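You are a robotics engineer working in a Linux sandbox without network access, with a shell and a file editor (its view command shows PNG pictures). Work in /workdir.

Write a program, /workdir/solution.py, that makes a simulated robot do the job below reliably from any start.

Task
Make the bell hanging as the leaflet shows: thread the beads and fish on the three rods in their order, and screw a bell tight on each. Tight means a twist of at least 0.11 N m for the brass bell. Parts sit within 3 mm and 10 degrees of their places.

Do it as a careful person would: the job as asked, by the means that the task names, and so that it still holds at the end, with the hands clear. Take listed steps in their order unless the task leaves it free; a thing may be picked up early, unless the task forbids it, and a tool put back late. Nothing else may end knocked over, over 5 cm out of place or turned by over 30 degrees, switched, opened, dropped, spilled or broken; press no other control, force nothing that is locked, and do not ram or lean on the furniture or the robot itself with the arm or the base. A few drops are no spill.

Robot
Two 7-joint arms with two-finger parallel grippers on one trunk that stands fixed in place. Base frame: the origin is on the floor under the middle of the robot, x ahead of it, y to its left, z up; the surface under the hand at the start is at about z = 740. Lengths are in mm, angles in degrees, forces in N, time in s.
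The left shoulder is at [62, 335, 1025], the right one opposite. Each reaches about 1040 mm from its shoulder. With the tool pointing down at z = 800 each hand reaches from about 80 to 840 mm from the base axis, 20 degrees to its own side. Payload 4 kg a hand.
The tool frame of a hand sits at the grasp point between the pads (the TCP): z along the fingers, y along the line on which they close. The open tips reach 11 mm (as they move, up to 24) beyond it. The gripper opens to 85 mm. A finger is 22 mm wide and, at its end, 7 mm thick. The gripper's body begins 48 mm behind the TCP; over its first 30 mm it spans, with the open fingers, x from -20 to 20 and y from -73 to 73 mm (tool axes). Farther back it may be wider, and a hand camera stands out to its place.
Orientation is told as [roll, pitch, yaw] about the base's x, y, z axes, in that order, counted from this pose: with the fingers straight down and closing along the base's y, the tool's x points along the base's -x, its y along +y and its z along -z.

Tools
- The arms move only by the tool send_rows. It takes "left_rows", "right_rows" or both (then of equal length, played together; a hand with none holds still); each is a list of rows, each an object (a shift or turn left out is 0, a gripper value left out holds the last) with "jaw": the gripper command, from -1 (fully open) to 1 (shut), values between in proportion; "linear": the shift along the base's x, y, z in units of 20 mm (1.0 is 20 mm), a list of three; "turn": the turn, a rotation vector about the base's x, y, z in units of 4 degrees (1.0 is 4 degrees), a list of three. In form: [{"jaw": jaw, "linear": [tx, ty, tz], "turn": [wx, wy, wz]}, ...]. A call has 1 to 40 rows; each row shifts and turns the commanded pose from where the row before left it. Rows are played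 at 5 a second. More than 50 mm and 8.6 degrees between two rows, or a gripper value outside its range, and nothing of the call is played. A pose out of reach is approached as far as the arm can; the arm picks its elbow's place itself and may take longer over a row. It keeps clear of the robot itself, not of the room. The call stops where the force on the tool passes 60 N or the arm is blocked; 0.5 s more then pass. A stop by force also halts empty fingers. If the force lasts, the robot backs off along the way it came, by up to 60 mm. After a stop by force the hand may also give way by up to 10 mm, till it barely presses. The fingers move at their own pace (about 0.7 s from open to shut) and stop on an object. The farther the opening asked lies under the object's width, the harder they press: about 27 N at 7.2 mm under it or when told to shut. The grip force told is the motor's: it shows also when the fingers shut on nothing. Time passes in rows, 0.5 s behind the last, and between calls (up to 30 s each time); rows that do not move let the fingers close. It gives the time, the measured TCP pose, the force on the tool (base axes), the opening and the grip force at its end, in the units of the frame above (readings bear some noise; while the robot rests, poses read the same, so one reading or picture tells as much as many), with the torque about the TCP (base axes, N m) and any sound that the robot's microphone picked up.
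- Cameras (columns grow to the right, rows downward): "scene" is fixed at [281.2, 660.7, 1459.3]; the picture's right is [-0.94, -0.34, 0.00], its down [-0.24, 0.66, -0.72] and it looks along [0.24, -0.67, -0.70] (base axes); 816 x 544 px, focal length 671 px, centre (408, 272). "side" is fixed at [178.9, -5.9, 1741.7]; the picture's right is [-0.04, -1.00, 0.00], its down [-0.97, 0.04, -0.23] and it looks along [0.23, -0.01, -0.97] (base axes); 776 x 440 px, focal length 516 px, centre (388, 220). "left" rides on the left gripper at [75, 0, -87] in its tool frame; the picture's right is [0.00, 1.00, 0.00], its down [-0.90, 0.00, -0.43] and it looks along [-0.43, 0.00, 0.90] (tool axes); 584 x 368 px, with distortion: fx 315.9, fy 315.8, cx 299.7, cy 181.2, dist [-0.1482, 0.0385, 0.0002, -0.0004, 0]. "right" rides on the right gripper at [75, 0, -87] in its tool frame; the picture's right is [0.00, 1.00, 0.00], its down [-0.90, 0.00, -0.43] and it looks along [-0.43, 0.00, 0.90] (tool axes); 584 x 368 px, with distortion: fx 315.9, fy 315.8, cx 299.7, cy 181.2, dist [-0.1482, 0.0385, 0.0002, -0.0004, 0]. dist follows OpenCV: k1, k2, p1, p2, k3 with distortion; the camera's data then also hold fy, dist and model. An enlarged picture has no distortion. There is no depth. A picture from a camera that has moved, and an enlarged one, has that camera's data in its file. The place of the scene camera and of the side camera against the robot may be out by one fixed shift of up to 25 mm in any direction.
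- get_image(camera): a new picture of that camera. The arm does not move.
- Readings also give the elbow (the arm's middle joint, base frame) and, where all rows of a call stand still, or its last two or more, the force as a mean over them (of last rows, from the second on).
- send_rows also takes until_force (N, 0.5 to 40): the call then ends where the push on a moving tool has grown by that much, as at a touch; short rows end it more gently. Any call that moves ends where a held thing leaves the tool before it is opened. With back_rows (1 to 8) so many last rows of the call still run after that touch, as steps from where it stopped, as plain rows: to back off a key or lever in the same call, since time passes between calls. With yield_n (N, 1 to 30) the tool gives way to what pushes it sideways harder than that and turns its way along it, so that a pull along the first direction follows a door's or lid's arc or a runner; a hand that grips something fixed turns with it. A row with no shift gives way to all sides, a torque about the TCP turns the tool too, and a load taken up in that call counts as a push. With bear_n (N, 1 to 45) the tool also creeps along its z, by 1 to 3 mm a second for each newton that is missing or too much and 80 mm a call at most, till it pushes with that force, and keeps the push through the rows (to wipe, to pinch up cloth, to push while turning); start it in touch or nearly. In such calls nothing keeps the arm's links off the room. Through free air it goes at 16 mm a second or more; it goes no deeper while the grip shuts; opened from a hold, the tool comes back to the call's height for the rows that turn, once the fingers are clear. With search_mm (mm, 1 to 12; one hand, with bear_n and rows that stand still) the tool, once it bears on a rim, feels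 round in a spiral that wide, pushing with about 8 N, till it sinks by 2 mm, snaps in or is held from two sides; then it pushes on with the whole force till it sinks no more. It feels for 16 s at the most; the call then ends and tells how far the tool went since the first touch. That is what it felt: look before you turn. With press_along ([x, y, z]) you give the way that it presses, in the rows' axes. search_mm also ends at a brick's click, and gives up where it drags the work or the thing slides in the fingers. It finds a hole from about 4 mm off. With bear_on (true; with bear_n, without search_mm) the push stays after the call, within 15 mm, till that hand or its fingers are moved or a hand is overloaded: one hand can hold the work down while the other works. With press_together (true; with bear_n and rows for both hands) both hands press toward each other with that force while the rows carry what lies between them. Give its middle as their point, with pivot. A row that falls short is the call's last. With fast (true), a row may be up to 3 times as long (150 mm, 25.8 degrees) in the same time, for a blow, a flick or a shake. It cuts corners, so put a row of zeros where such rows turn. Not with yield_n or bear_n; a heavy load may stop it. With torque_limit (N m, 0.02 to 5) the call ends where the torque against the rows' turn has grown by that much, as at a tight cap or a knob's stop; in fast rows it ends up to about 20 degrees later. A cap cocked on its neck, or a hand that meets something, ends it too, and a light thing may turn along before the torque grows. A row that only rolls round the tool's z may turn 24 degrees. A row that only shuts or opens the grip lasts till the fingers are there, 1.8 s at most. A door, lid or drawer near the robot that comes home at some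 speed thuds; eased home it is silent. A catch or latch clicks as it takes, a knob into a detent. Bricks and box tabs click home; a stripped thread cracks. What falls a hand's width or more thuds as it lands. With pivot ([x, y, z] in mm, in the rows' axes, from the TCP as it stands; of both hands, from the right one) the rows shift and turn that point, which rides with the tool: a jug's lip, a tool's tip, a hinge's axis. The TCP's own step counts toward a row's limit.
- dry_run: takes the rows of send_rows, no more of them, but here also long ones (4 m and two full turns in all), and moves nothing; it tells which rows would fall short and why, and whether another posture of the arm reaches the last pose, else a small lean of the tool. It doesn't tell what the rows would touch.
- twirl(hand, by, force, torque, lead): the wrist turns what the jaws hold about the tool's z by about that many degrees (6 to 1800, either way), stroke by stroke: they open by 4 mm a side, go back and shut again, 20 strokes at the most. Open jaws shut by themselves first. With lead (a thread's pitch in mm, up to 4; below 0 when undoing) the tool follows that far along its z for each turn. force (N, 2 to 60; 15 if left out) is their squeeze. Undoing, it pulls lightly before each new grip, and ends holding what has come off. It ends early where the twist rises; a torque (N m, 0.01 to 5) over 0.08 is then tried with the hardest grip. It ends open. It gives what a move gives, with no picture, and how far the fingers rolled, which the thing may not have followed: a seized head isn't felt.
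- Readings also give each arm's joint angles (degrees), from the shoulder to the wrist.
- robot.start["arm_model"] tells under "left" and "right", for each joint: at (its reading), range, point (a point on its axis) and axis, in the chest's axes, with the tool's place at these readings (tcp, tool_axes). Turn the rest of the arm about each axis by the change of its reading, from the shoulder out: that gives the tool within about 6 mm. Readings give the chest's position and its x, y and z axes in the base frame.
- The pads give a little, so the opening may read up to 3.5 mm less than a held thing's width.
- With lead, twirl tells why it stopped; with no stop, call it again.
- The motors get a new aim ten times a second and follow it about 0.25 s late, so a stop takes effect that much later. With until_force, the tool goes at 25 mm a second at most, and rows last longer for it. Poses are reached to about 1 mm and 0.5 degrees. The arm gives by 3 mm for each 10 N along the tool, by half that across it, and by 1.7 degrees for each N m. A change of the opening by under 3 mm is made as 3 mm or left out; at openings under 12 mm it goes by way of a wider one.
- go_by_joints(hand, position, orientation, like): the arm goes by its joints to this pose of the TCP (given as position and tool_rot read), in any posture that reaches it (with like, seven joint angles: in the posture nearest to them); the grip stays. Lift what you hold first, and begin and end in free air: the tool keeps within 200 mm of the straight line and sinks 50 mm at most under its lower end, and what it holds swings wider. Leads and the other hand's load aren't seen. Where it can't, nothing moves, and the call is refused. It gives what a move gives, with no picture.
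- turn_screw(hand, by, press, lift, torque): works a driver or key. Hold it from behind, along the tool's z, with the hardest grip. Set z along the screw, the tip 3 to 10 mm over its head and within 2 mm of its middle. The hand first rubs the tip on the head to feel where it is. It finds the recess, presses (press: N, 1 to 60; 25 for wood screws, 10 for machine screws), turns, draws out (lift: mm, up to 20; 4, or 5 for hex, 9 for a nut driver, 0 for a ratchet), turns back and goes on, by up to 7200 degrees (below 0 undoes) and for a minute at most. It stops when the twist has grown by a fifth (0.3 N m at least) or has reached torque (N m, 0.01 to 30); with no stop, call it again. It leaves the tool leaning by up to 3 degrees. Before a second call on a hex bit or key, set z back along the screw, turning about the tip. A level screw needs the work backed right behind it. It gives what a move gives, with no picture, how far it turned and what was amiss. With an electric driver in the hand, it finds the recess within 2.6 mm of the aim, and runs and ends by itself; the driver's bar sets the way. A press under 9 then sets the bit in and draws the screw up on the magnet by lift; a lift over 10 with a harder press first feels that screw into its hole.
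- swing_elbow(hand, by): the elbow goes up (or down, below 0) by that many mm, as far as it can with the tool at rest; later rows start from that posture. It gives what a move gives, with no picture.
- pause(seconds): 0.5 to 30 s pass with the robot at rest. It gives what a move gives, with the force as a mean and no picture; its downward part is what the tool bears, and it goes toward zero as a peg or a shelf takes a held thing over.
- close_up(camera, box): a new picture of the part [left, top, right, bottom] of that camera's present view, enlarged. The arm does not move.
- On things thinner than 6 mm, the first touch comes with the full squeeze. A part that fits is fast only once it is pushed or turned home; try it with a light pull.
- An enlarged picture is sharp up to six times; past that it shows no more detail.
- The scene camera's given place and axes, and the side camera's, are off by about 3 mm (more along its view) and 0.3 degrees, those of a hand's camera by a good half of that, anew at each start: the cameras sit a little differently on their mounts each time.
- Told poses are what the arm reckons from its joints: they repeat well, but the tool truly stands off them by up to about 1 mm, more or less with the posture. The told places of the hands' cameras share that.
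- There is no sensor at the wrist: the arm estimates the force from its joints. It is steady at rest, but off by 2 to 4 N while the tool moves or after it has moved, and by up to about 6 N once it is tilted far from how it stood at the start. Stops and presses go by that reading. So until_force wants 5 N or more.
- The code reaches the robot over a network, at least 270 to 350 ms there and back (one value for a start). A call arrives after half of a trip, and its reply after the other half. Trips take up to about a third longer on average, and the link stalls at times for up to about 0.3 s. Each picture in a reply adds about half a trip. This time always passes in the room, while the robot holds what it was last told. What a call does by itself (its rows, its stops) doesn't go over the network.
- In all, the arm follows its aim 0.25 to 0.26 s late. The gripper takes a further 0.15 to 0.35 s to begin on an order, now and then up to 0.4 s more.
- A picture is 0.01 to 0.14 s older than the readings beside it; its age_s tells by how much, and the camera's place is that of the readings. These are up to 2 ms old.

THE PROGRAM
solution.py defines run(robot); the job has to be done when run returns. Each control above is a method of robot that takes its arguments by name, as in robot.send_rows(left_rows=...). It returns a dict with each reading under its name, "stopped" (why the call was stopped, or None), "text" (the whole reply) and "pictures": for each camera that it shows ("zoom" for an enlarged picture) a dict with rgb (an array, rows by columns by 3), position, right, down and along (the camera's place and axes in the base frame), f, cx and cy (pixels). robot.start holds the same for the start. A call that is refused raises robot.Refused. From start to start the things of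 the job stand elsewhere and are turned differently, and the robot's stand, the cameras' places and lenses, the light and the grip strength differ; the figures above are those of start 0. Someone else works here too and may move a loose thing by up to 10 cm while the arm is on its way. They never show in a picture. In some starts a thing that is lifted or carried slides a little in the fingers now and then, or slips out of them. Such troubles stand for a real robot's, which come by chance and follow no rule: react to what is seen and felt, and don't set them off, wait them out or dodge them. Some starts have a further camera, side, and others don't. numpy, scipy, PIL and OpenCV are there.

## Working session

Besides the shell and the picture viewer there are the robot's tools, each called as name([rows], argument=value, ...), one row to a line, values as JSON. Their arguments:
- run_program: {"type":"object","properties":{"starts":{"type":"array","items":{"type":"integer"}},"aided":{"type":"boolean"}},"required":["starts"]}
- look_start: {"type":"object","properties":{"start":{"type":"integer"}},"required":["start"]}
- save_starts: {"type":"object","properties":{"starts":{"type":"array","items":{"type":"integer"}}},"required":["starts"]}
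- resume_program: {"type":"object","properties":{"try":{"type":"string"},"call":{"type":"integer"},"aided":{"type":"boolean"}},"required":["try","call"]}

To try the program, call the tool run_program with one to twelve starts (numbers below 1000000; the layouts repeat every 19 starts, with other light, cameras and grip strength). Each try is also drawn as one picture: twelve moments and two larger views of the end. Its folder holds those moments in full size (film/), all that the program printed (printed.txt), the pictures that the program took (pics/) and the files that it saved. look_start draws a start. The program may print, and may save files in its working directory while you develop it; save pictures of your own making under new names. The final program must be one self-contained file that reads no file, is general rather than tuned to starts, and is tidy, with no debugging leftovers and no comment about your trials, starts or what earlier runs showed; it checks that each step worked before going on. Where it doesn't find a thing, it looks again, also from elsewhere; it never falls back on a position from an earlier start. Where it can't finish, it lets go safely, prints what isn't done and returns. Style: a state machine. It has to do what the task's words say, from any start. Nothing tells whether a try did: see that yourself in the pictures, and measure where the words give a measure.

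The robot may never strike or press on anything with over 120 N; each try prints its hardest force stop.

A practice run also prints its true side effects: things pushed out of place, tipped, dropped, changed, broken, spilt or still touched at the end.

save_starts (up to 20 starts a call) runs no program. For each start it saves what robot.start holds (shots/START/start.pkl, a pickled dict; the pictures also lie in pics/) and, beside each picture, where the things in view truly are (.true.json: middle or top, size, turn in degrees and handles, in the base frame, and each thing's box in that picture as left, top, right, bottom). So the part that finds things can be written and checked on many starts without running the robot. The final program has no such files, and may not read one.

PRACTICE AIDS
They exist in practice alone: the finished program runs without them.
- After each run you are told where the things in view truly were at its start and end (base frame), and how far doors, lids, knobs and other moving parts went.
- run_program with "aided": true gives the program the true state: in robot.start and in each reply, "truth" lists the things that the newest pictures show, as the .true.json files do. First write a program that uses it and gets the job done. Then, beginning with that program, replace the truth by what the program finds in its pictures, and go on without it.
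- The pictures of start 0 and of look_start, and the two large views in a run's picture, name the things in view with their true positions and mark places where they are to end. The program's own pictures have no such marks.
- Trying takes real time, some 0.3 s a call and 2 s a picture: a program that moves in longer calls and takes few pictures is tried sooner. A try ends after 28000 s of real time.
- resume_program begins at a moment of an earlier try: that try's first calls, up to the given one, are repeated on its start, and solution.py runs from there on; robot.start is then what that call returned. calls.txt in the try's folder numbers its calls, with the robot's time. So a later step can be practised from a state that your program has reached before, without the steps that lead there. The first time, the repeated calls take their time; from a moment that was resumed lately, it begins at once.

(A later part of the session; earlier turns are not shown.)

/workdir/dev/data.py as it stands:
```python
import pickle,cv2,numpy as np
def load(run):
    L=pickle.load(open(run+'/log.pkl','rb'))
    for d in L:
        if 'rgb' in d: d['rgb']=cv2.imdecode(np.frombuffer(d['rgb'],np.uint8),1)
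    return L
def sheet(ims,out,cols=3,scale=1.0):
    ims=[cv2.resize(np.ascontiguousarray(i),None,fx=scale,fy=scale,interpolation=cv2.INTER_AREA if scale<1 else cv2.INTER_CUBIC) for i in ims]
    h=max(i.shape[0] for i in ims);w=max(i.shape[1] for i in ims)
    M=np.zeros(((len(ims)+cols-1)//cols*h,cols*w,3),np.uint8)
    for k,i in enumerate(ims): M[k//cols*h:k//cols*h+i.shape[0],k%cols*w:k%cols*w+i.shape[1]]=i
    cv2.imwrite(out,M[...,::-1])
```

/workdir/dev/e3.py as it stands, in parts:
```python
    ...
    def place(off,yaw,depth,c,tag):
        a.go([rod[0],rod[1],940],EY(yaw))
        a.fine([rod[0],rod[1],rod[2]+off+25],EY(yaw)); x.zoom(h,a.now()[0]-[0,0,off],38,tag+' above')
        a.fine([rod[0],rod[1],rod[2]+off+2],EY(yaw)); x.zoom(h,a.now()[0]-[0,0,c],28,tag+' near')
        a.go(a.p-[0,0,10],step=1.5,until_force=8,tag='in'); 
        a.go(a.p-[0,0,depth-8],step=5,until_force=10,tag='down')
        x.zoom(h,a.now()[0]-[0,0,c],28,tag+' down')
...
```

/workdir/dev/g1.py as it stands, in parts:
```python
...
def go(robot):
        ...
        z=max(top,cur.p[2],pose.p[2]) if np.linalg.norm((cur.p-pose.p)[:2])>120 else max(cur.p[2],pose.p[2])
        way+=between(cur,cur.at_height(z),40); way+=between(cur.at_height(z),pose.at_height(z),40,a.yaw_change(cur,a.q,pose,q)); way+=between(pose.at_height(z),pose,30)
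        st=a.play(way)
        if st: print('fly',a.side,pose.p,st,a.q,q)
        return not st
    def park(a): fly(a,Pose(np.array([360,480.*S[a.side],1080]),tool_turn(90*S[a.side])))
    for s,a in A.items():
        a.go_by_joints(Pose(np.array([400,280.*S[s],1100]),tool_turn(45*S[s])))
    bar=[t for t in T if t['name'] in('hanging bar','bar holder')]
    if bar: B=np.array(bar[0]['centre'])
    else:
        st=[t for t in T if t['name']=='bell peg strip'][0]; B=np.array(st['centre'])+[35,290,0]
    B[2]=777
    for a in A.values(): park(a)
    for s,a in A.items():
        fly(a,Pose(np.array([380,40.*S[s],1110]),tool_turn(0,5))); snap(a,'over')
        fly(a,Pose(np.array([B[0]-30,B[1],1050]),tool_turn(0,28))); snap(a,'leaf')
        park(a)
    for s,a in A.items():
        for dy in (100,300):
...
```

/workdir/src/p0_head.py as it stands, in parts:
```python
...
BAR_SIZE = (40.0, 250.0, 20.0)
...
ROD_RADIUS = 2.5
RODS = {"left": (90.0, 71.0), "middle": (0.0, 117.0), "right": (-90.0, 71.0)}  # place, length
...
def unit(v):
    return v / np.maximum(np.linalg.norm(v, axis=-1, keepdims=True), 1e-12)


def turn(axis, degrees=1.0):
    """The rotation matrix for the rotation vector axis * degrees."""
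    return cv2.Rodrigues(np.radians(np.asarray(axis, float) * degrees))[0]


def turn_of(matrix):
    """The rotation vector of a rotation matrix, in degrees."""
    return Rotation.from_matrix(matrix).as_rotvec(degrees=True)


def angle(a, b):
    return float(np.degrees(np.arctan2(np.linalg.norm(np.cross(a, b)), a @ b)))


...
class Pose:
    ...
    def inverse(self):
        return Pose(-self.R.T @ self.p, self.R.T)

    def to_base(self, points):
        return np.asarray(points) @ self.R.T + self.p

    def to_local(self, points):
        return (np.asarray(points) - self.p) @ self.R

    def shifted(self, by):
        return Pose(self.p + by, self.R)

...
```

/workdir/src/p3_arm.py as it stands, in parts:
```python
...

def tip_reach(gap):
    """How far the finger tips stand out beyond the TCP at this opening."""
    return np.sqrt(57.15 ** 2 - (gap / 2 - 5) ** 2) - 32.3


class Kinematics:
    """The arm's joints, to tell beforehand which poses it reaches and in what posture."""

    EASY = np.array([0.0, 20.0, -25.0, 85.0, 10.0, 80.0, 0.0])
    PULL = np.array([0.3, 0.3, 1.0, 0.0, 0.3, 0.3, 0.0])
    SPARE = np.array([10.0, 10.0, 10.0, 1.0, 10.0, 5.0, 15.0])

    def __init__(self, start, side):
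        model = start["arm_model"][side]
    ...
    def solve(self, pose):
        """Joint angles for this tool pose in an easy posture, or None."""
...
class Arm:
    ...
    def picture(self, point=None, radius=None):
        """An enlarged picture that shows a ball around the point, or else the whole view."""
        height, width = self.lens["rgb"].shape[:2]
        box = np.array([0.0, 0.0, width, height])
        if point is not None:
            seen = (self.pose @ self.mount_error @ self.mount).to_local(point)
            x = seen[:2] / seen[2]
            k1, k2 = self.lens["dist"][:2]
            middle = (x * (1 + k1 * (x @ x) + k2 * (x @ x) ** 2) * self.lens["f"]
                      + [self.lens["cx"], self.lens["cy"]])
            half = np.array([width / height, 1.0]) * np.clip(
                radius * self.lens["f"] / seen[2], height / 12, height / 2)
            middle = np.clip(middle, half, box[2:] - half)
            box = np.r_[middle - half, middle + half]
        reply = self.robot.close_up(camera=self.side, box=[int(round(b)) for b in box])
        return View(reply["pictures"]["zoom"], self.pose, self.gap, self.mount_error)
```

View /workdir/view/a.png

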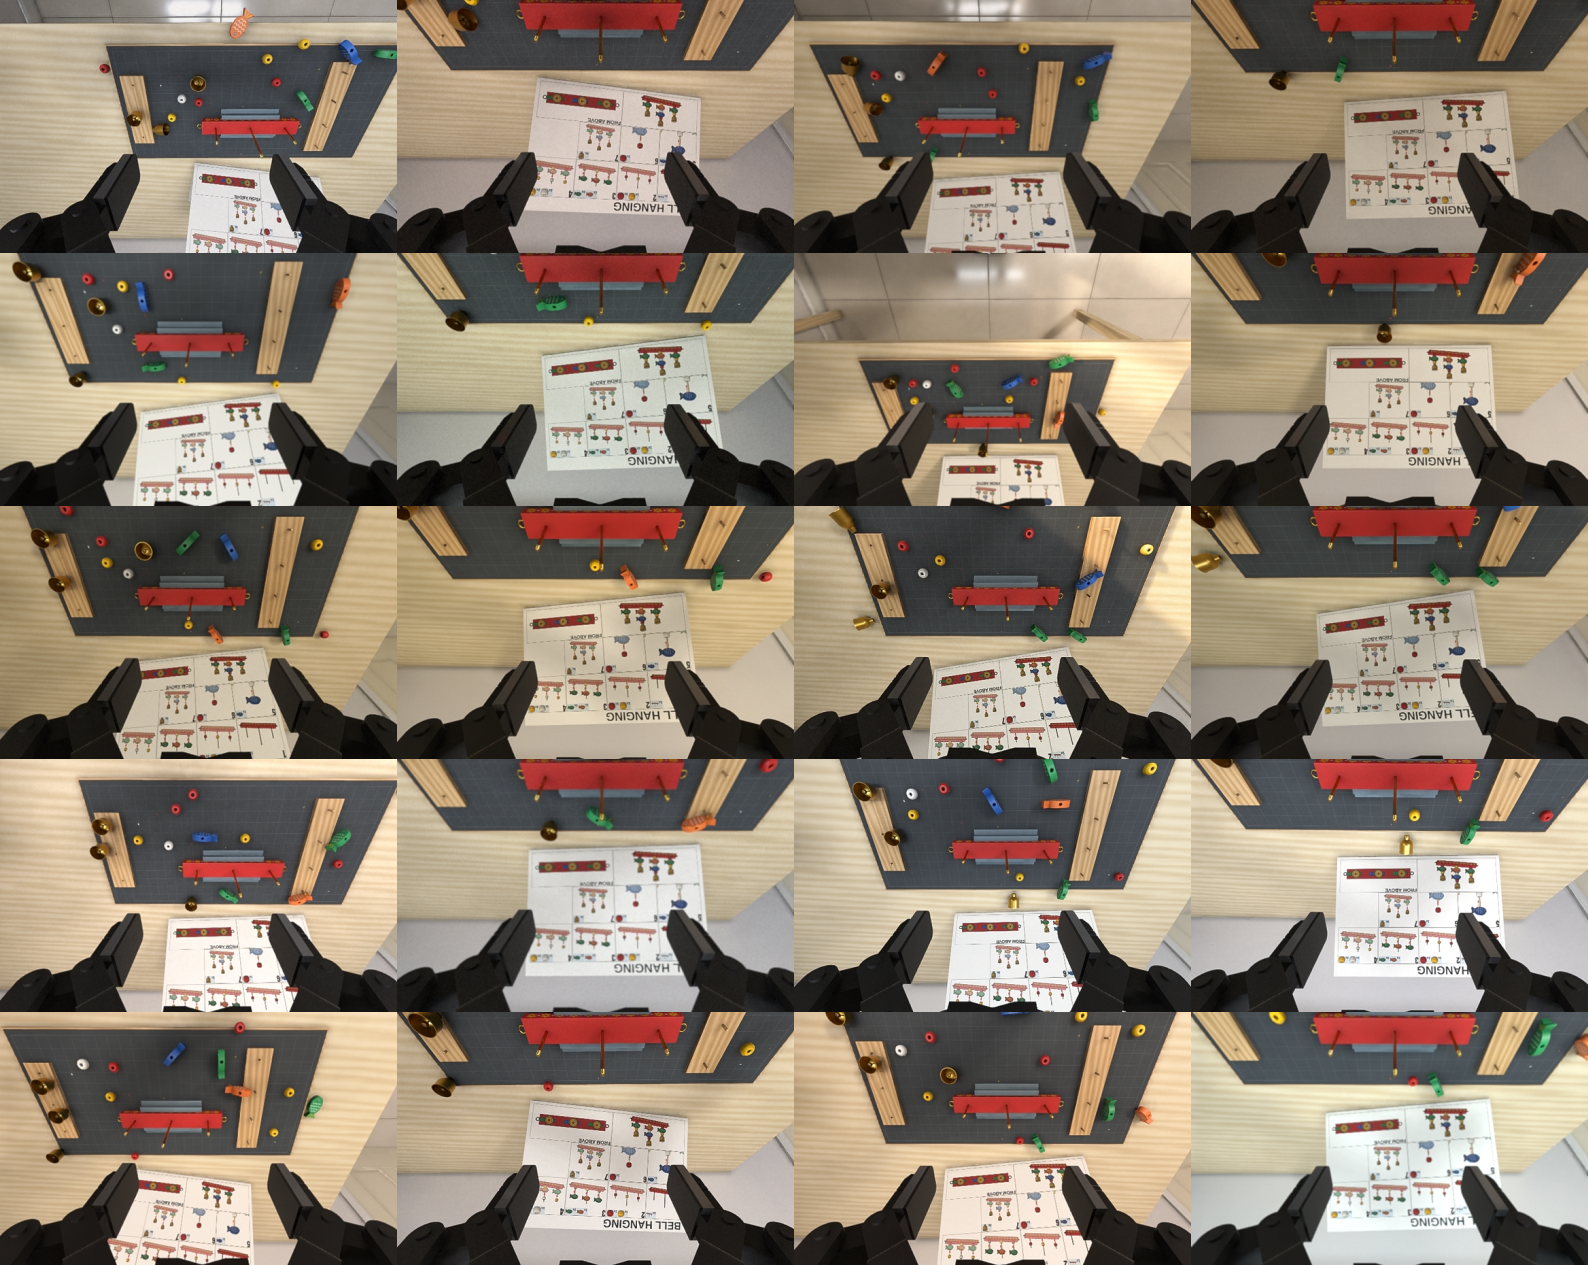

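```bash
cd /workdir; cat > src/p1_shapes.py <<'E'
# ---------------------------------------------------------------- shapes

def ring(radius, z, count=40):
    a = np.linspace(0, 2 * np.pi, count, endpoint=False)
    return np.c_[radius * np.cos(a), radius * np.sin(a), np.full(count, z)]


def lathe(profile, count=40):
    return np.vstack([ring(r, z, count) for r, z in profile])


def box_corners(low, high):
    return np.array([[x, y, z] for x in (low[0], high[0]) for y in (low[1], high[1])
                     for z in (low[2], high[2])], float)


def fish_slab(outline, bevel=0.7):
    """A convex side outline (x, z) drawn out to the fish's thickness, with its edges broken."""
    outline = np.array(outline, float)
    inner = outline - bevel * unit(outline - outline.mean(0))
    return np.vstack([np.insert(o, 1, y, axis=1)
                      for o, y in ((outline, 7 - bevel), (outline, bevel - 7), (inner, 7), (inner, -7))])


@dataclass
class Shape:
    """A rigid thing as convex pieces, with the sharp edges that show inside its outline."""
    name: str
    pieces: list
    creases: list = ()       # closed line, the way it has to face to be seen, weight
    half_height: float = 0.0
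    width: float = 0.0       # between the pads, when held for threading

    def __post_init__(self):
        self.points = np.vstack(self.pieces)
        self.radius = np.linalg.norm(self.points, axis=1).max()


def bead_shape():
    half = [(10.3, 3.0), (9.75, 5.0), (8.7, 6.9), (7.15, 8.5)]
    creases = [(ring(r, s * z), s * Z, weight) for s in (1, -1)
               for r, z, weight in ((7.15, 8.5, 0.7), (4.1, 8.5, 0.7), (2.95, 7.35, 1.0))]
    return Shape("bead", [lathe(half + [(r, -z) for r, z in half])], creases, 8.5, 20.6)


def fish_shape():
    """The hole runs along z through the origin; the tail points along x."""
    a = np.linspace(0, 2 * np.pi, 48, endpoint=False)
    body = np.c_[np.minimum(23 * np.cos(a), 21.9), np.clip(15.5 * np.sin(a), -14.5, 14.5)]
    fins = [[(20.5, 0), (21.9, s * 4.8), (34.5, s * 12.3), (31.6, 0)] for s in (1, -1)]
    side = np.r_[body[3:46], [(21.9, -4.8), (34.5, -12.3), (31.6, 0), (34.5, 12.3), (21.9, 4.8)]]
    creases = [(np.insert(side * 0.985, 1, s * 6.7, axis=1), s * Y, 0.3) for s in (1, -1)]
    creases += [(ring(r, s * z), s * Z, weight) for s in (1, -1)
                for r, z, weight in ((4.1, 14.5, 0.7), (2.95, 13.35, 1.5))]
    return Shape("fish", [fish_slab(o) for o in [body] + fins], creases, 14.5, 14.0)


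def bell_shape():
    """The mouth opens along z."""
    cup = [(7.0, -10.5), (10.6, -8.3), (13.5, -5.2), (15.3, -1.7), (16.0, 2.0), (16.0, 17.0)]
    pieces = [lathe([(7.0, -20.0), (7.0, -9.5)]), lathe(cup), lathe([(16.0, 16.5), (17.0, 19.0), (17.0, 20.0)])]
    return Shape("bell", pieces, [(ring(17.0, 20.0), Z, 1.0), (ring(15.7, 20.0), Z, 1.0)], 20.0, 33.2)


def bar_shapes():
    """The bar and its rods, from the middle of the bar's top; the bar runs along y."""
    w, length, h = np.array(BAR_SIZE) / [2, 2, 1]
    top = np.array([[w, length, 0], [-w, length, 0], [-w, -length, 0], [w, -length, 0]])
    bar = Shape("bar", [top])
    rods = {name: Shape("rod", [lathe([(ROD_RADIUS, 0), (ROD_RADIUS, tall - 1.2), (1.4, tall)], 24) + y * Y])
            for name, (y, tall) in RODS.items()}
    return bar, rods


BEAD, FISH, BELL = bead_shape(), fish_shape(), bell_shape()
BAR, ROD_SHAPES = bar_shapes()


def tip_reach(gap):
    """How far the finger tips stand out beyond the TCP at this opening."""
    return np.sqrt(57.15 ** 2 - (gap / 2 - 5) ** 2) - 32.3


def hand_boxes(gap, shut_to=None):
    """The hand as boxes (low and high corner) in its tool frame, pads first.

    With shut_to, the fingers take up all the room that they sweep in closing to that opening.
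    """
    shut_to = gap if shut_to is None else shut_to
    inner, outer, tip, root = shut_to / 2, gap / 2, tip_reach(shut_to), tip_reach(gap)
    finger = [((-11, inner, root - 38), (11, outer + 7, tip)),
              ((-10, inner + 7, root - 42), (10, outer + 14, tip - 6)),
              ((-14, inner, root - 64), (14, outer + 33, tip - 41))]
    boxes = [box for low, high in finger
             for box in ((low, high), ((low[0], -high[1], low[2]), (high[0], -low[1], high[2])))]
    boxes += [((-18, -outer - 42, -50), (18, -min(inner, 9), tip - 60)),
              ((-18, min(inner, 9), -50), (18, outer + 42, tip - 60)),
              ((-20, -73, -100), (20, 73, -48)),        # body
              ((-57, -17, -126), (-30, 17, -82)),       # box opposite the camera
              ((62, -15, -122), (99, 15, -83)),         # camera
              ((30, -8, -135), (70, 8, -100)),          # its stalk
              ((30, -49, -182), (76, 49, -143)),        # module on the wrist
              ((-40, -40, -200), (40, 40, -98)),
              ((-48, -48, -360), (48, 48, -200))]
    return np.array(boxes, float)


E
python3 - <<'E'
s=open('/workdir/src/p3_arm.py').read()
i=s.index('def tip_reach'); j=s.index('class Kinematics')
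open('/workdir/src/p3_arm.py','w').write(s[:i]+s[j:])
E
cat > src/p2_vision.py <<'E'
# ---------------------------------------------------------------- pictures

def camera_pose(picture):
    axes = np.array([picture["right"], picture["down"], picture["along"]], float).T
    return Pose(np.array(picture["position"], float), axes)


def sample(image, uv):
    """The image at the pixel places uv (rows by columns by 2)."""
    uv = uv.astype(np.float32)
    return cv2.remap(image, uv[..., 0], uv[..., 1], cv2.INTER_LINEAR, borderMode=cv2.BORDER_REPLICATE)


class View:
    """An undistorted picture from a hand's camera, and where it was taken from."""

    def __init__(self, picture, tool, gap, mount_error):
        self.rgb = picture["rgb"].astype(np.float32) / 255
        self.f, self.centre = picture["f"], np.array([picture["cx"], picture["cy"]]) - 0.5
        self.tool = tool
        self.camera = tool @ mount_error @ tool.inverse() @ camera_pose(picture)
        self.clear = np.ones(self.rgb.shape[:2], np.uint8)
        for low, high in hand_boxes(gap)[:8]:
            self.hide(tool.to_base(box_corners(low, high)))
        red, green, blue = cv2.split(cv2.GaussianBlur(self.rgb, (0, 0), 0.7))
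        self.tones = cv2.merge([(red + green + blue) / 3, 1.3 * (red - green), (red + green) / 2 - blue])

    def project(self, points):
        seen = self.camera.to_local(points)
        return seen[..., :2] / np.maximum(seen[..., 2:], 1.0) * self.f + self.centre

    def scale(self, point):
        """Pixels per mm at that point."""
        return self.f / max(self.camera.to_local(point)[2], 1.0)

    def on_level(self, uv, z):
        """Where the rays through the pixels meet the level z."""
        x = (np.asarray(uv, float) - self.centre) / self.f
        rays = np.concatenate([x, np.ones_like(x[..., :1])], -1) @ self.camera.R.T
        return self.camera.p + rays * (z - self.camera.p[2]) / np.minimum(rays[..., 2:], -1e-3)

    def paint(self, mask, points, value, grow=0.0):
        hull = cv2.convexHull(np.round(self.project(points)).astype(np.int32))
        cv2.fillConvexPoly(mask, hull, value)
        if grow:
            cv2.polylines(mask, [hull], True, value, max(1, int(2 * grow * self.scale(points.mean(0)))))

    def hide(self, points, grow=0.0):
        """Marks what lies behind this convex thing as not to be seen."""
        self.paint(self.clear, points, 0, grow)

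    def shows(self, uv):
        u, v = np.moveaxis(np.round(uv).astype(int), -1, 0)
        height, width = self.clear.shape
        inside = (u > 1) & (u < width - 2) & (v > 1) & (v < height - 2)
        return inside & (self.clear[np.clip(v, 0, height - 1), np.clip(u, 0, width - 1)] > 0)


@dataclass
class Outline:
    """Samples of the edges that a shape shows in a view."""
    points: np.ndarray
    uv: np.ndarray
    normals: np.ndarray
    weights: np.ndarray
    outer: np.ndarray

    def only(self, keep):
        return Outline(*(a[keep] for a in vars(self).values()))


def outline(shape, pose, view, spacing=1.0):
    """The shape's edges, sampled every spacing mm; normals of its outer edges point outward."""
    gap_px = spacing * view.scale(pose.p)
    hulls, lines = [], []
    for piece in shape.pieces:
        points = pose.to_base(piece)
        uv = view.project(points)
        order = cv2.convexHull(uv.astype(np.float32), returnPoints=False)[:, 0]
        hulls.append(uv[order])
        lines.append((points[order], uv[order], 1.0))
    for line, facing, weight in shape.creases:
        points = pose.to_base(line)
        if unit(view.camera.p - points.mean(0)) @ pose.R @ facing > 0.15:
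            lines.append((points, view.project(points), weight))
    found = []
    for i, (points, uv, weight) in enumerate(lines):
        edges = np.roll(uv, -1, 0) - uv
        lengths = np.linalg.norm(edges, axis=1) + 1e-9
        ends = np.cumsum(lengths)
        count = max(int(ends[-1] / gap_px), 4)
        at = (np.arange(count) + 0.5) * ends[-1] / count
        k = np.searchsorted(ends, at)
        part = (1 - (ends[k] - at) / lengths[k])[:, None]
        places = points[k] + part * (points[(k + 1) % len(points)] - points[k])
        seen = view.project(places)
        keep = np.ones(count, bool)
        for j, hull in enumerate(hulls if i < len(hulls) else []):
            if j != i:
                outward = unit(np.roll(hull, -1, 0) - hull) @ [[0, -1], [1, 0]]
                keep &= (seen @ outward.T - (hull * outward).sum(1)).max(1) > (-0.01 if j > i else 0.2)
        normals = (edges[k] / lengths[k, None]) @ [[0, -1], [1, 0]]
        found.append((places[keep], seen[keep], normals[keep], np.full(keep.sum(), weight),
                      np.full(keep.sum(), i < len(hulls))))
    return Outline(*map(np.concatenate, zip(*found)))


def nearest_edges(view, line, reach):
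    """How far along its normal (mm) each sample finds an edge, and how distinct that is (0 to 1)."""
    scale = view.scale(line.points.mean(0))
    stride = max(1.0, reach * scale / 12)
    half = int(max(reach * scale / stride, 2.0)) + 3
    offsets = np.arange(-half, half + 1) * stride
    across = line.uv[:, None] + offsets[:, None] * line.normals[:, None]
    along = stride * line.normals[:, None] @ [[0, -1], [1, 0]]
    tones = sum(sample(view.tones, across + k * along) for k in (-1, 0, 1)) / 3
    slope = np.linalg.norm(tones[:, 2:] - tones[:, :-2], axis=2)
    slope /= 0.1 + tones[:, :, :1].mean(1)
    before, middle, after = slope[:, :-2], slope[:, 1:-1], slope[:, 2:]
    offsets = offsets[2:-2]
    merit = np.sqrt(middle) * ((middle >= before) & (middle > after))
    merit *= np.exp(-0.5 * (offsets / max(0.7 * reach * scale, 1.5)) ** 2)
    best = merit.argmax(1)
    a, b, c = (s[np.arange(len(best)), best] for s in (before, middle, after))
    shift = np.clip(0.5 * (a - c) / np.minimum(a - 2 * b + c, -1e-6), -0.5, 0.5)
    distinct = b ** 2 / (b ** 2 + 0.08 ** 2) * (merit.max(1) > 0)
    return (offsets[best] + shift * stride) / scale, distinct


def fit(shapes, pose, views, doubt, axes=np.eye(3), reach=3.0, spacing=1.0):
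    """Moves the shapes, as one body, onto the edges in the views.

    doubt tells how far the pose may be out: three shifts and three turns, along axes.
    Returns the pose and the share of the outline that lies on an edge there.
    """
    frame = np.kron(np.eye(2), axes)
    stiffness = frame @ np.diag(np.asarray(doubt, float) ** -2) @ frame.T
    first, share = pose, 0.0
    for span in np.r_[np.geomspace(reach, 0.6, 6), 0.6]:
        normal = stiffness.copy()
        pull = stiffness @ np.r_[first.p - pose.p, turn_of(first.R @ pose.R.T)]
        rows, misses, weights, hits = [], [], [], []
        for view in views:
            for shape in shapes:
                line = outline(shape, pose, view, spacing)
                line = line.only(view.shows(line.uv))
                if len(line.uv) < 3:
                    continue
                miss, distinct = nearest_edges(view, line, span)
                x = (line.uv - view.centre) / view.f
                sideways = np.c_[line.normals, -(line.normals * x).sum(1)] @ view.camera.R.T
                sideways *= (view.camera.to_local(line.points.mean(0))[2]
                             / view.camera.to_local(line.points)[:, 2:])
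                rows.append(np.c_[sideways, np.radians(np.cross(line.points - pose.p, sideways))])
                misses.append(miss)
                weights.append(line.weights * distinct * spacing)
                near = max(0.35, 0.7 / view.scale(pose.p))
                hits.append(np.c_[line.weights * distinct * np.exp(-0.5 * (miss / near) ** 2), line.weights])
        if not rows:
            return pose, 0.0
        J, miss, weight, hits = map(np.concatenate, (rows, misses, weights, hits))
        share = hits[:, 0].sum() / hits[:, 1].sum()
        step = np.zeros(6)
        for _ in range(4):
            w = weight / 0.5 ** 2 / (1 + ((miss - J @ step) / (0.35 * span)) ** 2) ** 2
            step = np.linalg.solve(normal + J.T @ (w[:, None] * J), pull + J.T @ (w * miss))
        pose = Pose(pose.p + step[:3], turn(step[3:]) @ pose.R)
    return pose, share


E
cat > dev/lab.py <<'E'
import sys,glob,time; sys.path.insert(0,'/workdir/dev')
from data import *
for f in sorted(glob.glob('/workdir/src/p*.py')): exec(compile(open(f).read(),f,'exec'))
np.set_printoptions(precision=2,suppress=True,linewidth=200)
RUNS=sorted(glob.glob('/workdir/runs/01[01]_*'))
NOERR=Pose(np.zeros(3))
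def mk(d,err=NOERR): return View(d,Pose(d['tool_p'],d['tool_R']),d['gap'],err)
def bar_of(L):
    T=L[0]['truth']; b=[t for t in T if t['name'] in('hanging bar','bar holder')]
    if b: B=np.array(b[0]['centre'])
    else: B=np.array([t for t in T if t['name']=='bell peg strip'][0]['centre'])+[35,290,0]
    B[2]=777; return B
def draw(view,items,k=1):
    im=cv2.resize((view.rgb*255).astype('u1'),None,fx=k,fy=k,interpolation=cv2.INTER_CUBIC)
    for it in items:
        sh,po=it[:2]
        l=outline(sh,po,view,max(1,4/view.scale(po.p)/k))
        for u,o,s in zip(l.uv,l.outer,view.shows(l.uv)):
            if np.abs(u).max()<3000: cv2.circle(im,tuple(np.round((u+.5)*k-.5).astype(int).tolist()),0 if k==1 else 1,((0,255,255) if o else (255,0,255)) if s else (90,90,255),-1)
        if len(it)>2: cv2.putText(im,it[2],tuple((np.clip(view.project(po.p),-999,1999)*k+[8,-12]).astype(int).tolist()),0,.45,(255,255,255),1)
    return im
def true_pose(t):
    c=np.array(t['centre']); n=t['name'].split()[-1]
    if n=='fish':
        R=turn(Z,t['yaw']); return FISH,Pose(c-5.75*R[:,0],R)
    return {'bead':BEAD,'bell':BELL}[n],Pose(c)
E
cat > /tmp/t.py <<'E'
exec(open('/workdir/dev/lab.py').read())
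ims=[]
for r in RUNS[:6]:
    L=load(r); B=bar_of(L)
    for side in('left','right'):
        rows=[];rhs=[];out=[]
        for d in L:
            if d['tag']=='bar' and d['side']==side:
                v=mk(d); t=time.time()
                p,s=fit([BAR,*ROD_SHAPES.values()],Pose(B),[v],[5,5,5,.01,.01,2],reach=5,spacing=2)
                out.append(np.r_[p.p-B,turn_of(p.R)[2],s])
                rows.append(np.c_[np.eye(3)[:,:2],-v.tool.R]); rhs.append(p.p-B)
                if len(ims)<4: ims.append(draw(v,[(q,p) for q in [BAR,*ROD_SHAPES.values()]]))
        A=np.vstack(rows);b=np.concatenate(rhs);x=np.linalg.lstsq(A,b,rcond=None)[0]
        print(r[-8:],side,'bar',x[:2],'mount',x[2:],'res',np.abs((A@x-b).reshape(-1,3)).max(0),'yaw',np.array(out)[:,3],'s',np.array(out)[:,4])
print(time.time()-t)
sheet(ims,'/workdir/view/a.png',2,1.3)
E
python3 /tmp/t.py
```

```text
_start22 left bar [-0.95  0.17] mount [-2.24  0.42  4.98] res [0.23 0.28 0.56] yaw [0.14 0.05 0.04 0.05 0.12] s [0.87 0.93 0.92 0.9  0.84]
_start22 right bar [-0.98  0.41] mount [ 0.27 -0.28 -2.3 ] res [1.09 1.18 1.8 ] yaw [-0.28 -0.17 -0.29 -0.18 -0.2 ] s [0.76 0.87 0.81 0.85 0.73]
_start27 left bar [0.14 0.14] mount [-1.3  -0.54  3.69] res [0.39 0.65 0.92] yaw [0.4  0.31 0.35 0.31 0.37] s [0.83 0.9  0.88 0.89 0.78]
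_start27 right bar [-0.8   0.52] mount [-1.35 -1.14  0.22] res [0.39 0.1  0.23] yaw [-0.    0.02 -0.14  0.02 -0.02] s [0.87 0.95 0.87 0.92 0.85]
start124 left bar [0.61 0.49] mount [ 0.15 -0.97  2.44] res [0.17 0.12 0.54] yaw [-0.12 -0.08 -0.06 -0.08 -0.13] s [0.83 0.93 0.89 0.93 0.83]
start124 right bar [-0.61  0.69] mount [-0.14 -0.15 -2.09] res [0.42 0.5  0.47] yaw [-0.03 -0.01 -0.03 -0.04 -0.05] s [0.88 0.95 0.94 0.89 0.85]
start144 left bar [-0.02  0.07] mount [-0.51 -0.62  2.56] res [0.35 0.32 1.22] yaw [0.11 0.05 0.   0.09 0.08] s [0.8  0.91 0.87 0.92 0.73]
start144 right bar [-0.22  0.11] mount [ 0.58  0.53 -1.78] res [0.36 0.54 0.54] yaw [0.33 0.25 0.18 0.23 0.32] s [0.81 0.92 0.86 0.9  0.77]
start164 left bar [-0.39  0.8 ] mount [-4.11  1.46  2.53] res [0.59 0.67 1.37] yaw [-0.   -0.09  0.01 -0.08 -0.02] s [0.86 0.86 0.84 0.87 0.81]
start164 right bar [-0.49  1.33] mount [-0.36  0.41 -1.47] res [0.48 0.5  0.83] yaw [0.08 0.08 0.08 0.06 0.09] s [0.89 0.91 0.86 0.92 0.88]
_start20 left bar [ 0.49 -0.06] mount [-2.6  -1.67  1.53] res [0.64 0.46 0.88] yaw [ 0.02 -0.01 -0.    0.16  0.02] s [0.84 0.89 0.91 0.83 0.81]
_start20 right bar [0.71 0.37] mount [ 1.24  1.06 -3.24] res [0.57 0.86 0.61] yaw [-0.16 -0.17 -0.16 -0.15 -0.13] s [0.89 0.93 0.94 0.85 0.89]
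0.03585696220397949
```

View /workdir/view/a.png

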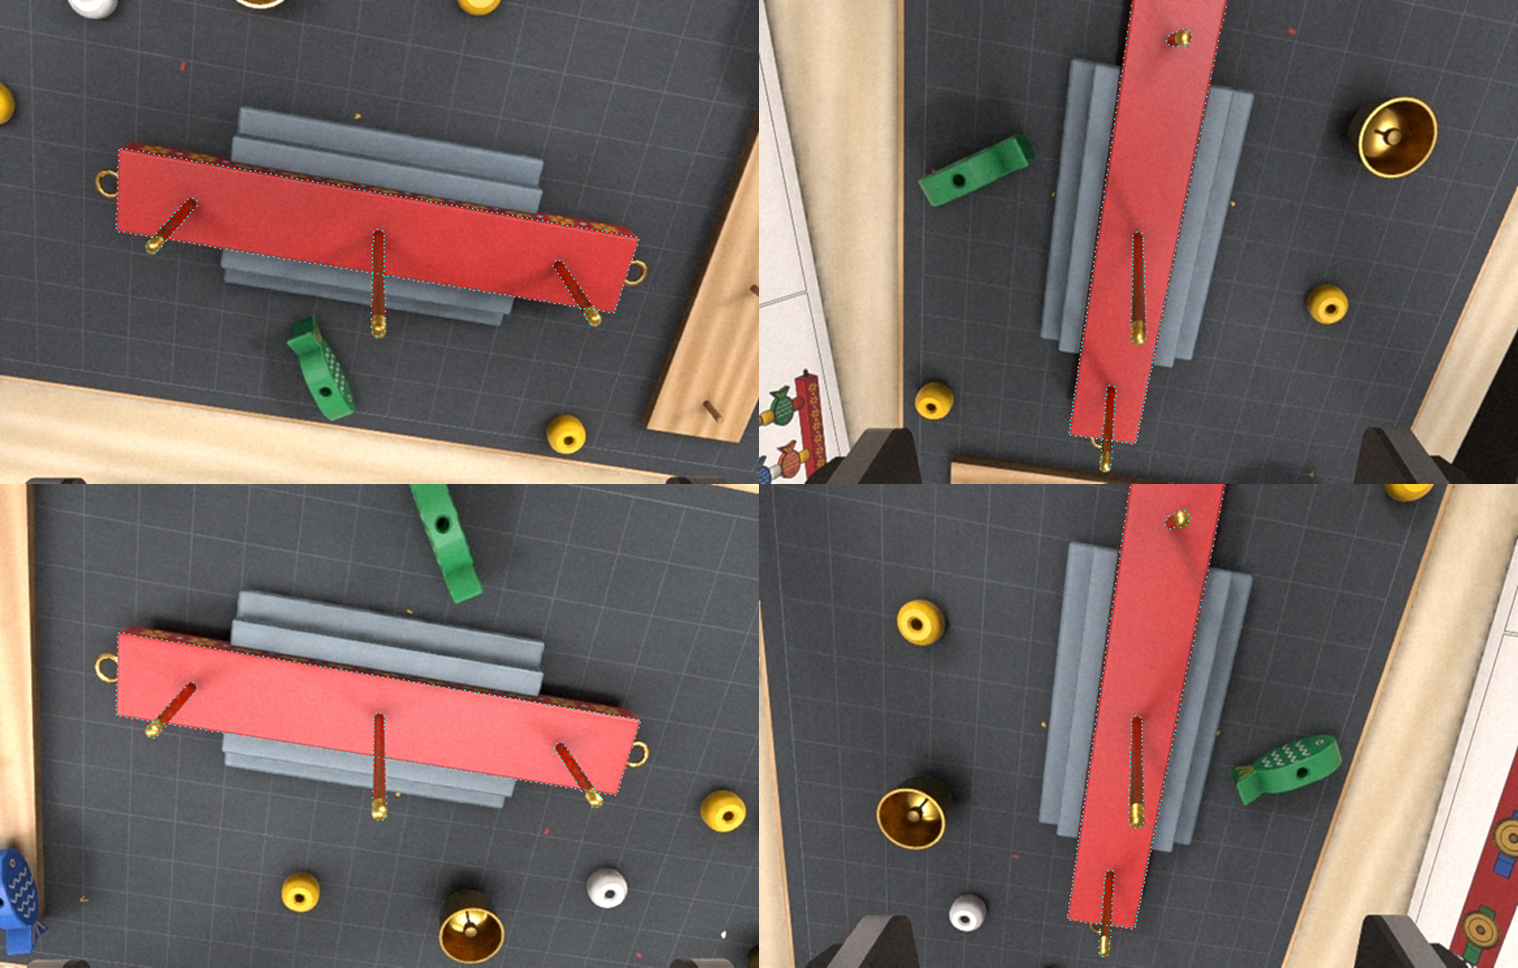

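```bash
cd /workdir; python3 - <<'E'
s=open('src/p2_vision.py').read()
i=s.index('def fit(')
s=s[:i]+'''@dataclass
class Matches:
    """Edge samples, the way each has to move to meet the picture's edge, and by how much."""
    points: np.ndarray
    ways: np.ndarray
    misses: np.ndarray
    weights: np.ndarray
    hits: np.ndarray
    wanted: np.ndarray

    def rows(self, pivot):
        """How the misses answer to a shift and to a turn about the pivot."""
        return np.c_[self.ways, np.radians(np.cross(self.points - pivot, self.ways))]

    def share(self):
        return self.hits.sum() / max(self.wanted.sum(), 1e-9)


def match(shapes, pose, views, reach, spacing=1.0):
    found = [(np.zeros((0, 3)),) * 2 + (np.zeros(0),) * 4]
    for view in views:
        for shape in shapes:
            line = outline(shape, pose, view, spacing)
            line = line.only(view.shows(line.uv))
            if len(line.uv) < 3:
                continue
            misses, distinct = nearest_edges(view, line, reach)
            depth = view.camera.to_local(line.points)[:, 2]
            misses *= depth / view.f
            x = (line.uv - view.centre) / view.f
            ways = np.c_[line.normals, -(line.normals * x).sum(1)] @ view.camera.R.T
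            close = np.exp(-0.5 * (misses / np.maximum(0.35, 0.7 * depth / view.f)) ** 2)
            found.append((line.points, ways, misses, line.weights * distinct * spacing,
                          line.weights * distinct * close, line.weights))
    return Matches(*map(np.concatenate, zip(*found)))


def robust_step(rows, misses, weights, reach, stiffness, pull):
    """The least-squares step, held by a prior, that heeds only the misses that agree."""
    step = np.zeros(len(pull))
    for _ in range(4):
        w = weights / 0.5 ** 2 / (1 + ((misses - rows @ step) / (0.35 * reach)) ** 2) ** 2
        step = np.linalg.solve(stiffness + rows.T @ (w[:, None] * rows),
                               stiffness @ pull + rows.T @ (w * misses))
    return step


def fit(shapes, pose, views, doubt, axes=np.eye(3), reach=3.0, spacing=1.0):
    """Moves the shapes, as one body, onto the edges in the views.

    doubt tells how far the pose may be out: three shifts and three turns, along axes.
    Returns the pose and the share of the outline that lies on an edge there.
    """
    frame = np.kron(np.eye(2), axes)
    stiffness = frame @ np.diag(np.asarray(doubt, float) ** -2) @ frame.T
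    first = pose
    for span in np.r_[np.geomspace(reach, 0.6, 6), 0.6]:
        found = match(shapes, pose, views, span, spacing)
        pull = np.r_[first.p - pose.p, turn_of(first.R @ pose.R.T)]
        step = robust_step(found.rows(pose.p), found.misses, found.weights, span, stiffness, pull)
        pose = Pose(pose.p + step[:3], turn(step[3:]) @ pose.R)
    return pose, found.share()


def calibrate(bar, views):
    """Finds how a hand's camera truly sits on it from views of the bare bar, and the bar with it.

    Unknown are the bar's x, y and yaw, the camera's shift and turn in the tool frame, and for
    each view the little by which the tool stood off its told place.
    """
    shapes = [BAR, *ROD_SHAPES.values()]
    doubt = np.r_[20, 20, 5, 3, 3, 4, 0.3, 0.3, 0.3, np.full(3 * len(views), 0.3)]
    x = np.zeros(len(doubt))
    for span in np.r_[np.geomspace(6.0, 0.7, 8), 0.7, 0.7]:
        pose = Pose(bar.p + [x[0], x[1], 0], turn(Z, x[2]) @ bar.R)
        error = Pose(x[3:6], turn(x[6:9]))
        blocks, found = [], []
        for i, view in enumerate(views):
            view.correct(error)
            seen = match(shapes, pose.shifted(x[9 + 3 * i:12 + 3 * i]), [view], span, 2.0)
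            block = np.zeros((len(seen.misses), len(x)))
            block[:, :3] = seen.rows(pose.p)[:, [0, 1, 5]]
            block[:, 3:9] = -seen.rows(view.camera.p) @ np.kron(np.eye(2), view.tool.R)
            block[:, 9 + 3 * i:12 + 3 * i] = seen.ways
            blocks.append(block)
            found.append(seen)
        x += robust_step(np.vstack(blocks), np.concatenate([f.misses for f in found]),
                         np.concatenate([f.weights for f in found]), span, np.diag(doubt ** -2), -x)
    return pose, error, min(f.share() for f in found), x


'''
s=s.replace('''        self.tool = tool
        self.camera = tool @ mount_error @ tool.inverse() @ camera_pose(picture)
''','''        self.tool, self.told = tool, camera_pose(picture)
        self.correct(mount_error)
''').replace('''    def project(self, points):''','''    def correct(self, mount_error):
        """Sets the camera off its told place by a shift and a turn in the tool's axes."""
        R = self.tool.R
        self.camera = Pose(self.told.p + R @ mount_error.p, R @ mount_error.R @ R.T @ self.told.R)

    def project(self, points):''').replace("finds an edge, and how distinct","finds an edge, and how distinct").replace("(mm) each sample","(pixels) each sample").replace("return (offsets[best] + shift * stride) / scale, distinct","return offsets[best] + shift * stride, distinct")
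open('src/p2_vision.py','w').write(s)
s=open('src/p3_arm.py').read()
s=s.replace("(self.pose @ self.mount_error @ self.mount).to_local(point)","(self.pose @ self.mount.shifted(self.mount_error.p)).to_local(point)")
open('src/p3_arm.py','w').write(s)
E
cat > /tmp/t.py <<'E'
exec(open('/workdir/dev/lab.py').read())
CAL={};G={}
for r in RUNS:
    L=load(r); B=bar_of(L)
    for side in('left','right'):
        V=[mk(d) for d in L if d['tag']=='bar' and d['side']==side]
        p,e,s,x=calibrate(Pose(B),V); CAL[r,side]=(e.p,e.R)
        print(r[-8:],side,'bar',x[:3],'mount',x[3:6],x[6:9],'res',np.abs(x[9:].reshape(-1,3)).max(0),'s %.2f'%s)
        for i,v in enumerate(V):
            q=p.shifted(x[9+3*i:12+3*i])
            m=match([BAR],q,[v],1.,2.); loc=q.to_local(m.points); front=((v.camera.p-m.points)[:,:2]*m.ways[:,:2]).sum(1)>0
            for nm,k in(('long',np.abs(loc[:,0])>19.9),('end',np.abs(loc[:,1])>124.9)):
                G.setdefault(nm+'front',[]).extend(m.misses[k&front]);G.setdefault(nm+'back',[]).extend(m.misses[k&~front])
            for nm,sh in ROD_SHAPES.items():
                m=match([sh],q,[v],1.,.5); z=q.to_local(m.points)[:,2]; t=RODS[nm][1]
                G.setdefault('shaft',[]).extend(m.misses[(z>3)&(z<t-9)]);G.setdefault('thread',[]).extend(m.misses[(z>t-8)&(z<t-1.5)]);G.setdefault('tip'+nm,[]).extend(m.misses[(z>t-1.3)])
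for k,v in G.items(): print(k,len(v),np.percentile(v,[25,50,75]))
import pickle; pickle.dump(CAL,open('/workdir/dev/cal.pkl','wb'))
E
python3 /tmp/t.py
```

```text
_start22 left bar [-1.01  0.09 -0.01] mount [-1.03  0.41  5.45] [-0.02 -0.22  0.08] res [0.33 0.21 0.32] s 0.85
_start22 right bar [-1.09  0.41 -0.24] mount [ 2.45  0.79 -1.99] [ 0.19 -0.3   0.06] res [0.35 0.22 0.58] s 0.74
_start27 left bar [0.08 0.05 0.17] mount [ 0.12 -0.7   4.03] [-0.07 -0.22  0.15] res [0.16 0.25 0.19] s 0.79
_start27 right bar [-0.83  0.52  0.05] mount [ 0.05 -0.94  0.78] [ 0.05 -0.25 -0.04] res [0.3  0.13 0.19] s 0.86
start124 left bar [ 0.6   0.51 -0.08] mount [ 0.51 -0.46  2.57] [ 0.1  -0.07 -0.  ] res [0.22 0.08 0.32] s 0.83
start124 right bar [-0.68  0.72  0.07] mount [ 0.77 -0.23 -1.93] [ 0.01 -0.14 -0.09] res [0.34 0.29 0.23] s 0.84
start144 left bar [-0.03 -0.01  0.09] mount [-0.53 -0.69  2.41] [-0.    0.02 -0.02] res [0.21 0.1  0.6 ] s 0.72
start144 right bar [-0.28  0.13  0.16] mount [ 1.59 -0.23 -1.61] [-0.14 -0.15  0.07] res [0.33 0.24 0.29] s 0.79
start164 left bar [-0.43  0.71 -0.07] mount [-2.49  0.26  2.88] [-0.21 -0.25 -0.  ] res [0.19 0.15 0.4 ] s 0.83
start164 right bar [-0.53  1.27  0.1 ] mount [ 0.6   0.06 -1.17] [-0.05 -0.16 -0.03] res [0.31 0.2  0.23] s 0.86
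_start20 left bar [ 0.38  0.25 -0.09] mount [-2.25  0.17  1.52] [ 0.28 -0.06  0.16] res [0.36 0.34 0.34] s 0.83
_start20 right bar [ 0.66  0.53 -0.06] mount [ 0.96  1.44 -3.61] [ 0.09  0.08 -0.07] res [0.34 0.38 0.33] s 0.86
start206 left bar [-0.59 -0.32 -0.05] mount [ 1.51 -1.04 -0.15] [ 0.01 -0.27  0.02] res [0.21 0.13 0.37] s 0.84
start206 right bar [-0.89  0.58  0.12] mount [ 2.52 -0.73 -0.98] [ 0.06 -0.08 -0.1 ] res [0.28 0.26 0.15] s 0.84
start226 left bar [-0.03 -0.71 -0.04] mount [ 1.79  1.66 -2.34] [-0.02 -0.27 -0.05] res [0.23 0.13 0.18] s 0.82
start226 right bar [-0.13 -1.52  0.29] mount [ 1.07 -1.16 -0.8 ] [ 0.07  0.06 -0.06] res [0.19 0.13 0.25] s 0.83
start246 left bar [-0.25 -0.18  0.1 ] mount [ 3.12 -1.74 -1.34] [ 0.06 -0.01 -0.16] res [0.51 0.27 0.24] s 0.80
start246 right bar [-0.55 -0.17  0.13] mount [-2.03 -0.04  2.11] [ 0.13 -0.13 -0.04] res [0.3  0.23 0.55] s 0.75
_start40 left bar [ 0.36 -0.42  0.19] mount [ 2.16  1.47 -2.03] [ 0.06 -0.16 -0.15] res [0.24 0.13 0.3 ] s 0.84
_start40 right bar [ 1.1  -0.18 -0.08] mount [0.63 2.29 0.03] [ 0.21 -0.1  -0.13] res [0.19 0.23 0.24] s 0.83
_start61 left bar [-0.36 -0.25  0.01] mount [-0.51  0.39  0.84] [ 0.11 -0.09 -0.05] res [0.23 0.06 0.3 ] s 0.84
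_start61 right bar [-0.44 -0.2   0.22] mount [ 0.95 -1.82 -0.3 ] [ 0.01 -0.15  0.01] res [0.12 0.12 0.1 ] s 0.85
_start81 left bar [ 0.29  0.64 -0.19] mount [ 2.54 -0.52 -0.48] [ 0.01 -0.16  0.07] res [0.13 0.14 0.21] s 0.85
_start81 right bar [-0.22 -1.32 -0.02] mount [ 1.33 -1.56  0.5 ] [-0.07 -0.16 -0.07] res [0.23 0.21 0.4 ] s 0.71
longfront 9426 [-0.15 -0.01  0.15]
longback 19738 [-0.05  0.    0.06]
endfront 1 [0.34 0.34 0.34]
endback 3640 [-0.07 -0.    0.05]
shaft 45600 [-0.24 -0.1   0.02]
thread 3987 [-0.17  0.    0.14]
tipleft 2370 [-0.14  0.04  0.24]
tipmiddle 2711 [-0.16  0.    0.22]
tipright 2386 [-0.15  0.02  0.17]
```

```bash
cd /workdir; cat >> dev/lab.py <<'E'
import pickle
CAL=pickle.load(open('/workdir/dev/cal.pkl','rb'))
def mkc(r,d): return mk(d,Pose(*CAL[r,d['side']]))
def pairs(r,L):
    for i,d in enumerate(L):
        if d['tag']=='v1' and i+1<len(L) and L[i+1]['tag']=='v2': yield d['thing'],L[i-1],d,L[i+1]
E
cat > /tmp/t.py <<'E'
exec(open('/workdir/dev/lab.py').read())
G={};E={};ims=[]
for r in RUNS:
    L=load(r)
    for t,n,d1,d2 in pairs(r,L):
        if t['tilt']%180>1: continue
        sh,p0=true_pose(t); V=[mkc(r,d1),mkc(r,d2)]
        p,s=fit([sh],p0,V,[3,3,3,10,10,10],spacing=.7)
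        q,s2=fit([sh],p,V[1:],[5,5,5,10,10,10],spacing=.7,reach=1.5)
        ray=unit(p.p-V[1].camera.p)
        E.setdefault(t['name'],[]).append(np.r_[p.p-p0.p,angle(p.R[:,2],Z),s,(q.p-p.p)@ray,angle(q.R[:,2],Z)])
        if s<.5 or np.abs(p.p-p0.p).max()>2: ims+=[draw(v,[(sh,p,'%.2f'%s)]) for v in V]
        for v in V:
            l=outline(sh,p,v,.7); l=l.only(v.shows(l.uv)); m,dd=nearest_edges(v,l,.8); m/=v.scale(p.p); loc=p.to_local(l.points)
            for a,mm,w,o in zip(loc,m,dd,l.outer):
                rr=np.hypot(*a[:2])
                if sh is BEAD: k=('bead',bool(o),round(abs(a[2])) if o else round(rr))
                elif sh is BELL: k=('bell',bool(o),round(a[2]/3)*3 if o else round(rr))
                else: k=('fish',bool(o),(round(a[0]/8)*8, 'side' if abs(a[1])>6.5 else 'rim') if o else (round(rr) if rr<5 else 99,))
                G.setdefault(k,[]).append((mm,w))
for k,v in sorted(E.items()): v=np.array(v); print(k,len(v),'mean',v.mean(0),'sd',v.std(0),'min s %.2f'%v[:,4].min())
for k,v in sorted(G.items()):
    v=np.array(v)
    if len(v)>150: print(k,len(v),np.percentile(v[:,0],[25,50,75]),'%.2f'%v[:,1].mean())
print(len(ims))
if ims: sheet(ims[:16],'/workdir/view/a.png',4,.68)
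E
python3 /tmp/t.py
```

```text
blue fish 10 mean [ 0.1  -0.1   0.95  0.25  0.8   1.85  1.21] sd [0.53 0.56 0.86 0.17 0.02 1.17 0.22] min s 0.75
brass bell 27 mean [ 0.28  0.25  0.14  3.47  0.69 -1.25  2.01] sd [0.98 0.9  1.55 2.11 0.05 2.08 2.54] min s 0.60
green fish 18 mean [0.03 0.34 0.88 0.43 0.82 1.71 0.8 ] sd [0.73 0.58 0.64 0.26 0.03 1.09 0.5 ] min s 0.77
orange fish 8 mean [-0.12 -0.39  0.79  0.42  0.83  1.51  0.79] sd [0.46 0.82 0.6  0.23 0.03 0.94 0.24] min s 0.79
red barrel bead 35 mean [-0.1   0.2   1.46  0.66  0.82 -2.64  0.41] sd [0.72 0.68 0.63 0.39 0.06 0.71 0.76] min s 0.64
white barrel bead 12 mean [-0.1   0.25  2.04  1.93  0.57 -3.38  0.35] sd [0.87 0.86 0.75 1.72 0.05 0.82 0.14] min s 0.47
yellow barrel bead 32 mean [-0.04  0.06  1.55  0.86  0.78 -3.24  0.35] sd [0.7  0.68 0.54 0.43 0.06 0.64 0.13] min s 0.60
('bead', False, 3) 4186 [0.   0.07 0.16] 0.98
('bead', False, 4) 5875 [-0.09 -0.01  0.07] 0.76
('bead', False, 7) 10301 [-0.16 -0.07 -0.  ] 0.68
('bead', True, 1) 313 [0.09 0.15 0.24] 0.98
('bead', True, 2) 297 [0.08 0.17 0.24] 0.98
('bead', True, 3) 9869 [0.03 0.11 0.23] 0.98
('bead', True, 5) 4601 [0.07 0.18 0.31] 0.98
('bell', False, 16) 8166 [-0.43 -0.17 -0.04] 0.87
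('bell', False, 17) 8845 [-0.13  0.01  0.13] 0.97
('bell', True, -3) 1040 [-0.13  0.03  0.39] 0.67
('bell', True, 3) 2087 [-0.45 -0.03  0.36] 0.58
('bell', True, 18) 967 [-0.1   0.02  0.29] 0.96
('bell', True, 21) 5059 [-0.13 -0.01  0.09] 0.97
('fish', False, (3,)) 1965 [-0.01  0.05  0.14] 0.98
('fish', False, (4,)) 2750 [0.09 0.2  0.28] 0.77
('fish', False, (99,)) 6889 [-0.27 -0.01  0.36] 0.90
('fish', True, (-24, 'rim')) 1479 [-0.09 -0.01  0.03] 0.96
('fish', True, (-24, 'side')) 650 [-0.13 -0.06 -0.01] 0.96
('fish', True, (-16, 'side')) 1666 [-0.07 -0.02  0.02] 0.96
('fish', True, (-8, 'side')) 1645 [-0.04  0.    0.04] 0.96
('fish', True, (0, 'side')) 1643 [-0.03  0.01  0.05] 0.97
('fish', True, (8, 'side')) 1620 [-0.03  0.01  0.05] 0.97
('fish', True, (16, 'side')) 1636 [-0.04  0.    0.05] 0.97
('fish', True, (24, 'side')) 1638 [-0.02  0.05  0.11] 0.97
('fish', True, (32, 'rim')) 1568 [-0.61 -0.43 -0.19] 0.96
('fish', True, (32, 'side')) 1948 [-0.24 -0.01  0.09] 0.96
64
```

```bash
cd /workdir; cat > /tmp/t.py <<'E'
exec(open('/workdir/dev/lab.py').read())
ims=[]
def crop(v,sh,p,k):
    im=draw(v,[(sh,p)],k); c=(view_c:=v.project(p.p))*k; h=190
    x,y=np.clip(c.astype(int),h,[im.shape[1]-h,im.shape[0]-h]); return im[y-h:y+h,x-h:x+h]
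n={'bell':0,'bead':0}
for r in RUNS[1::2]:
    L=load(r); got=set()
    for t,_,d1,d2 in pairs(r,L):
        nm=t['name'].split()[-1]
        if t['tilt']%180>1 or nm=='fish' or nm in got: continue
        got.add(nm)
        sh,p0=true_pose(t); V=[mkc(r,d1),mkc(r,d2)]
        p,s=fit([sh],p0,V,[3,3,3,.01,.01,.01],spacing=.7)
        if nm=='bell': ims+=[crop(v,sh,p,2) for v in V]
        else: ims+=[crop(V[1],sh,p,3)]
sheet(ims[:16],'/workdir/view/a.png',4,1)
E
python3 /tmp/t.py
```

```text
(no output)
```

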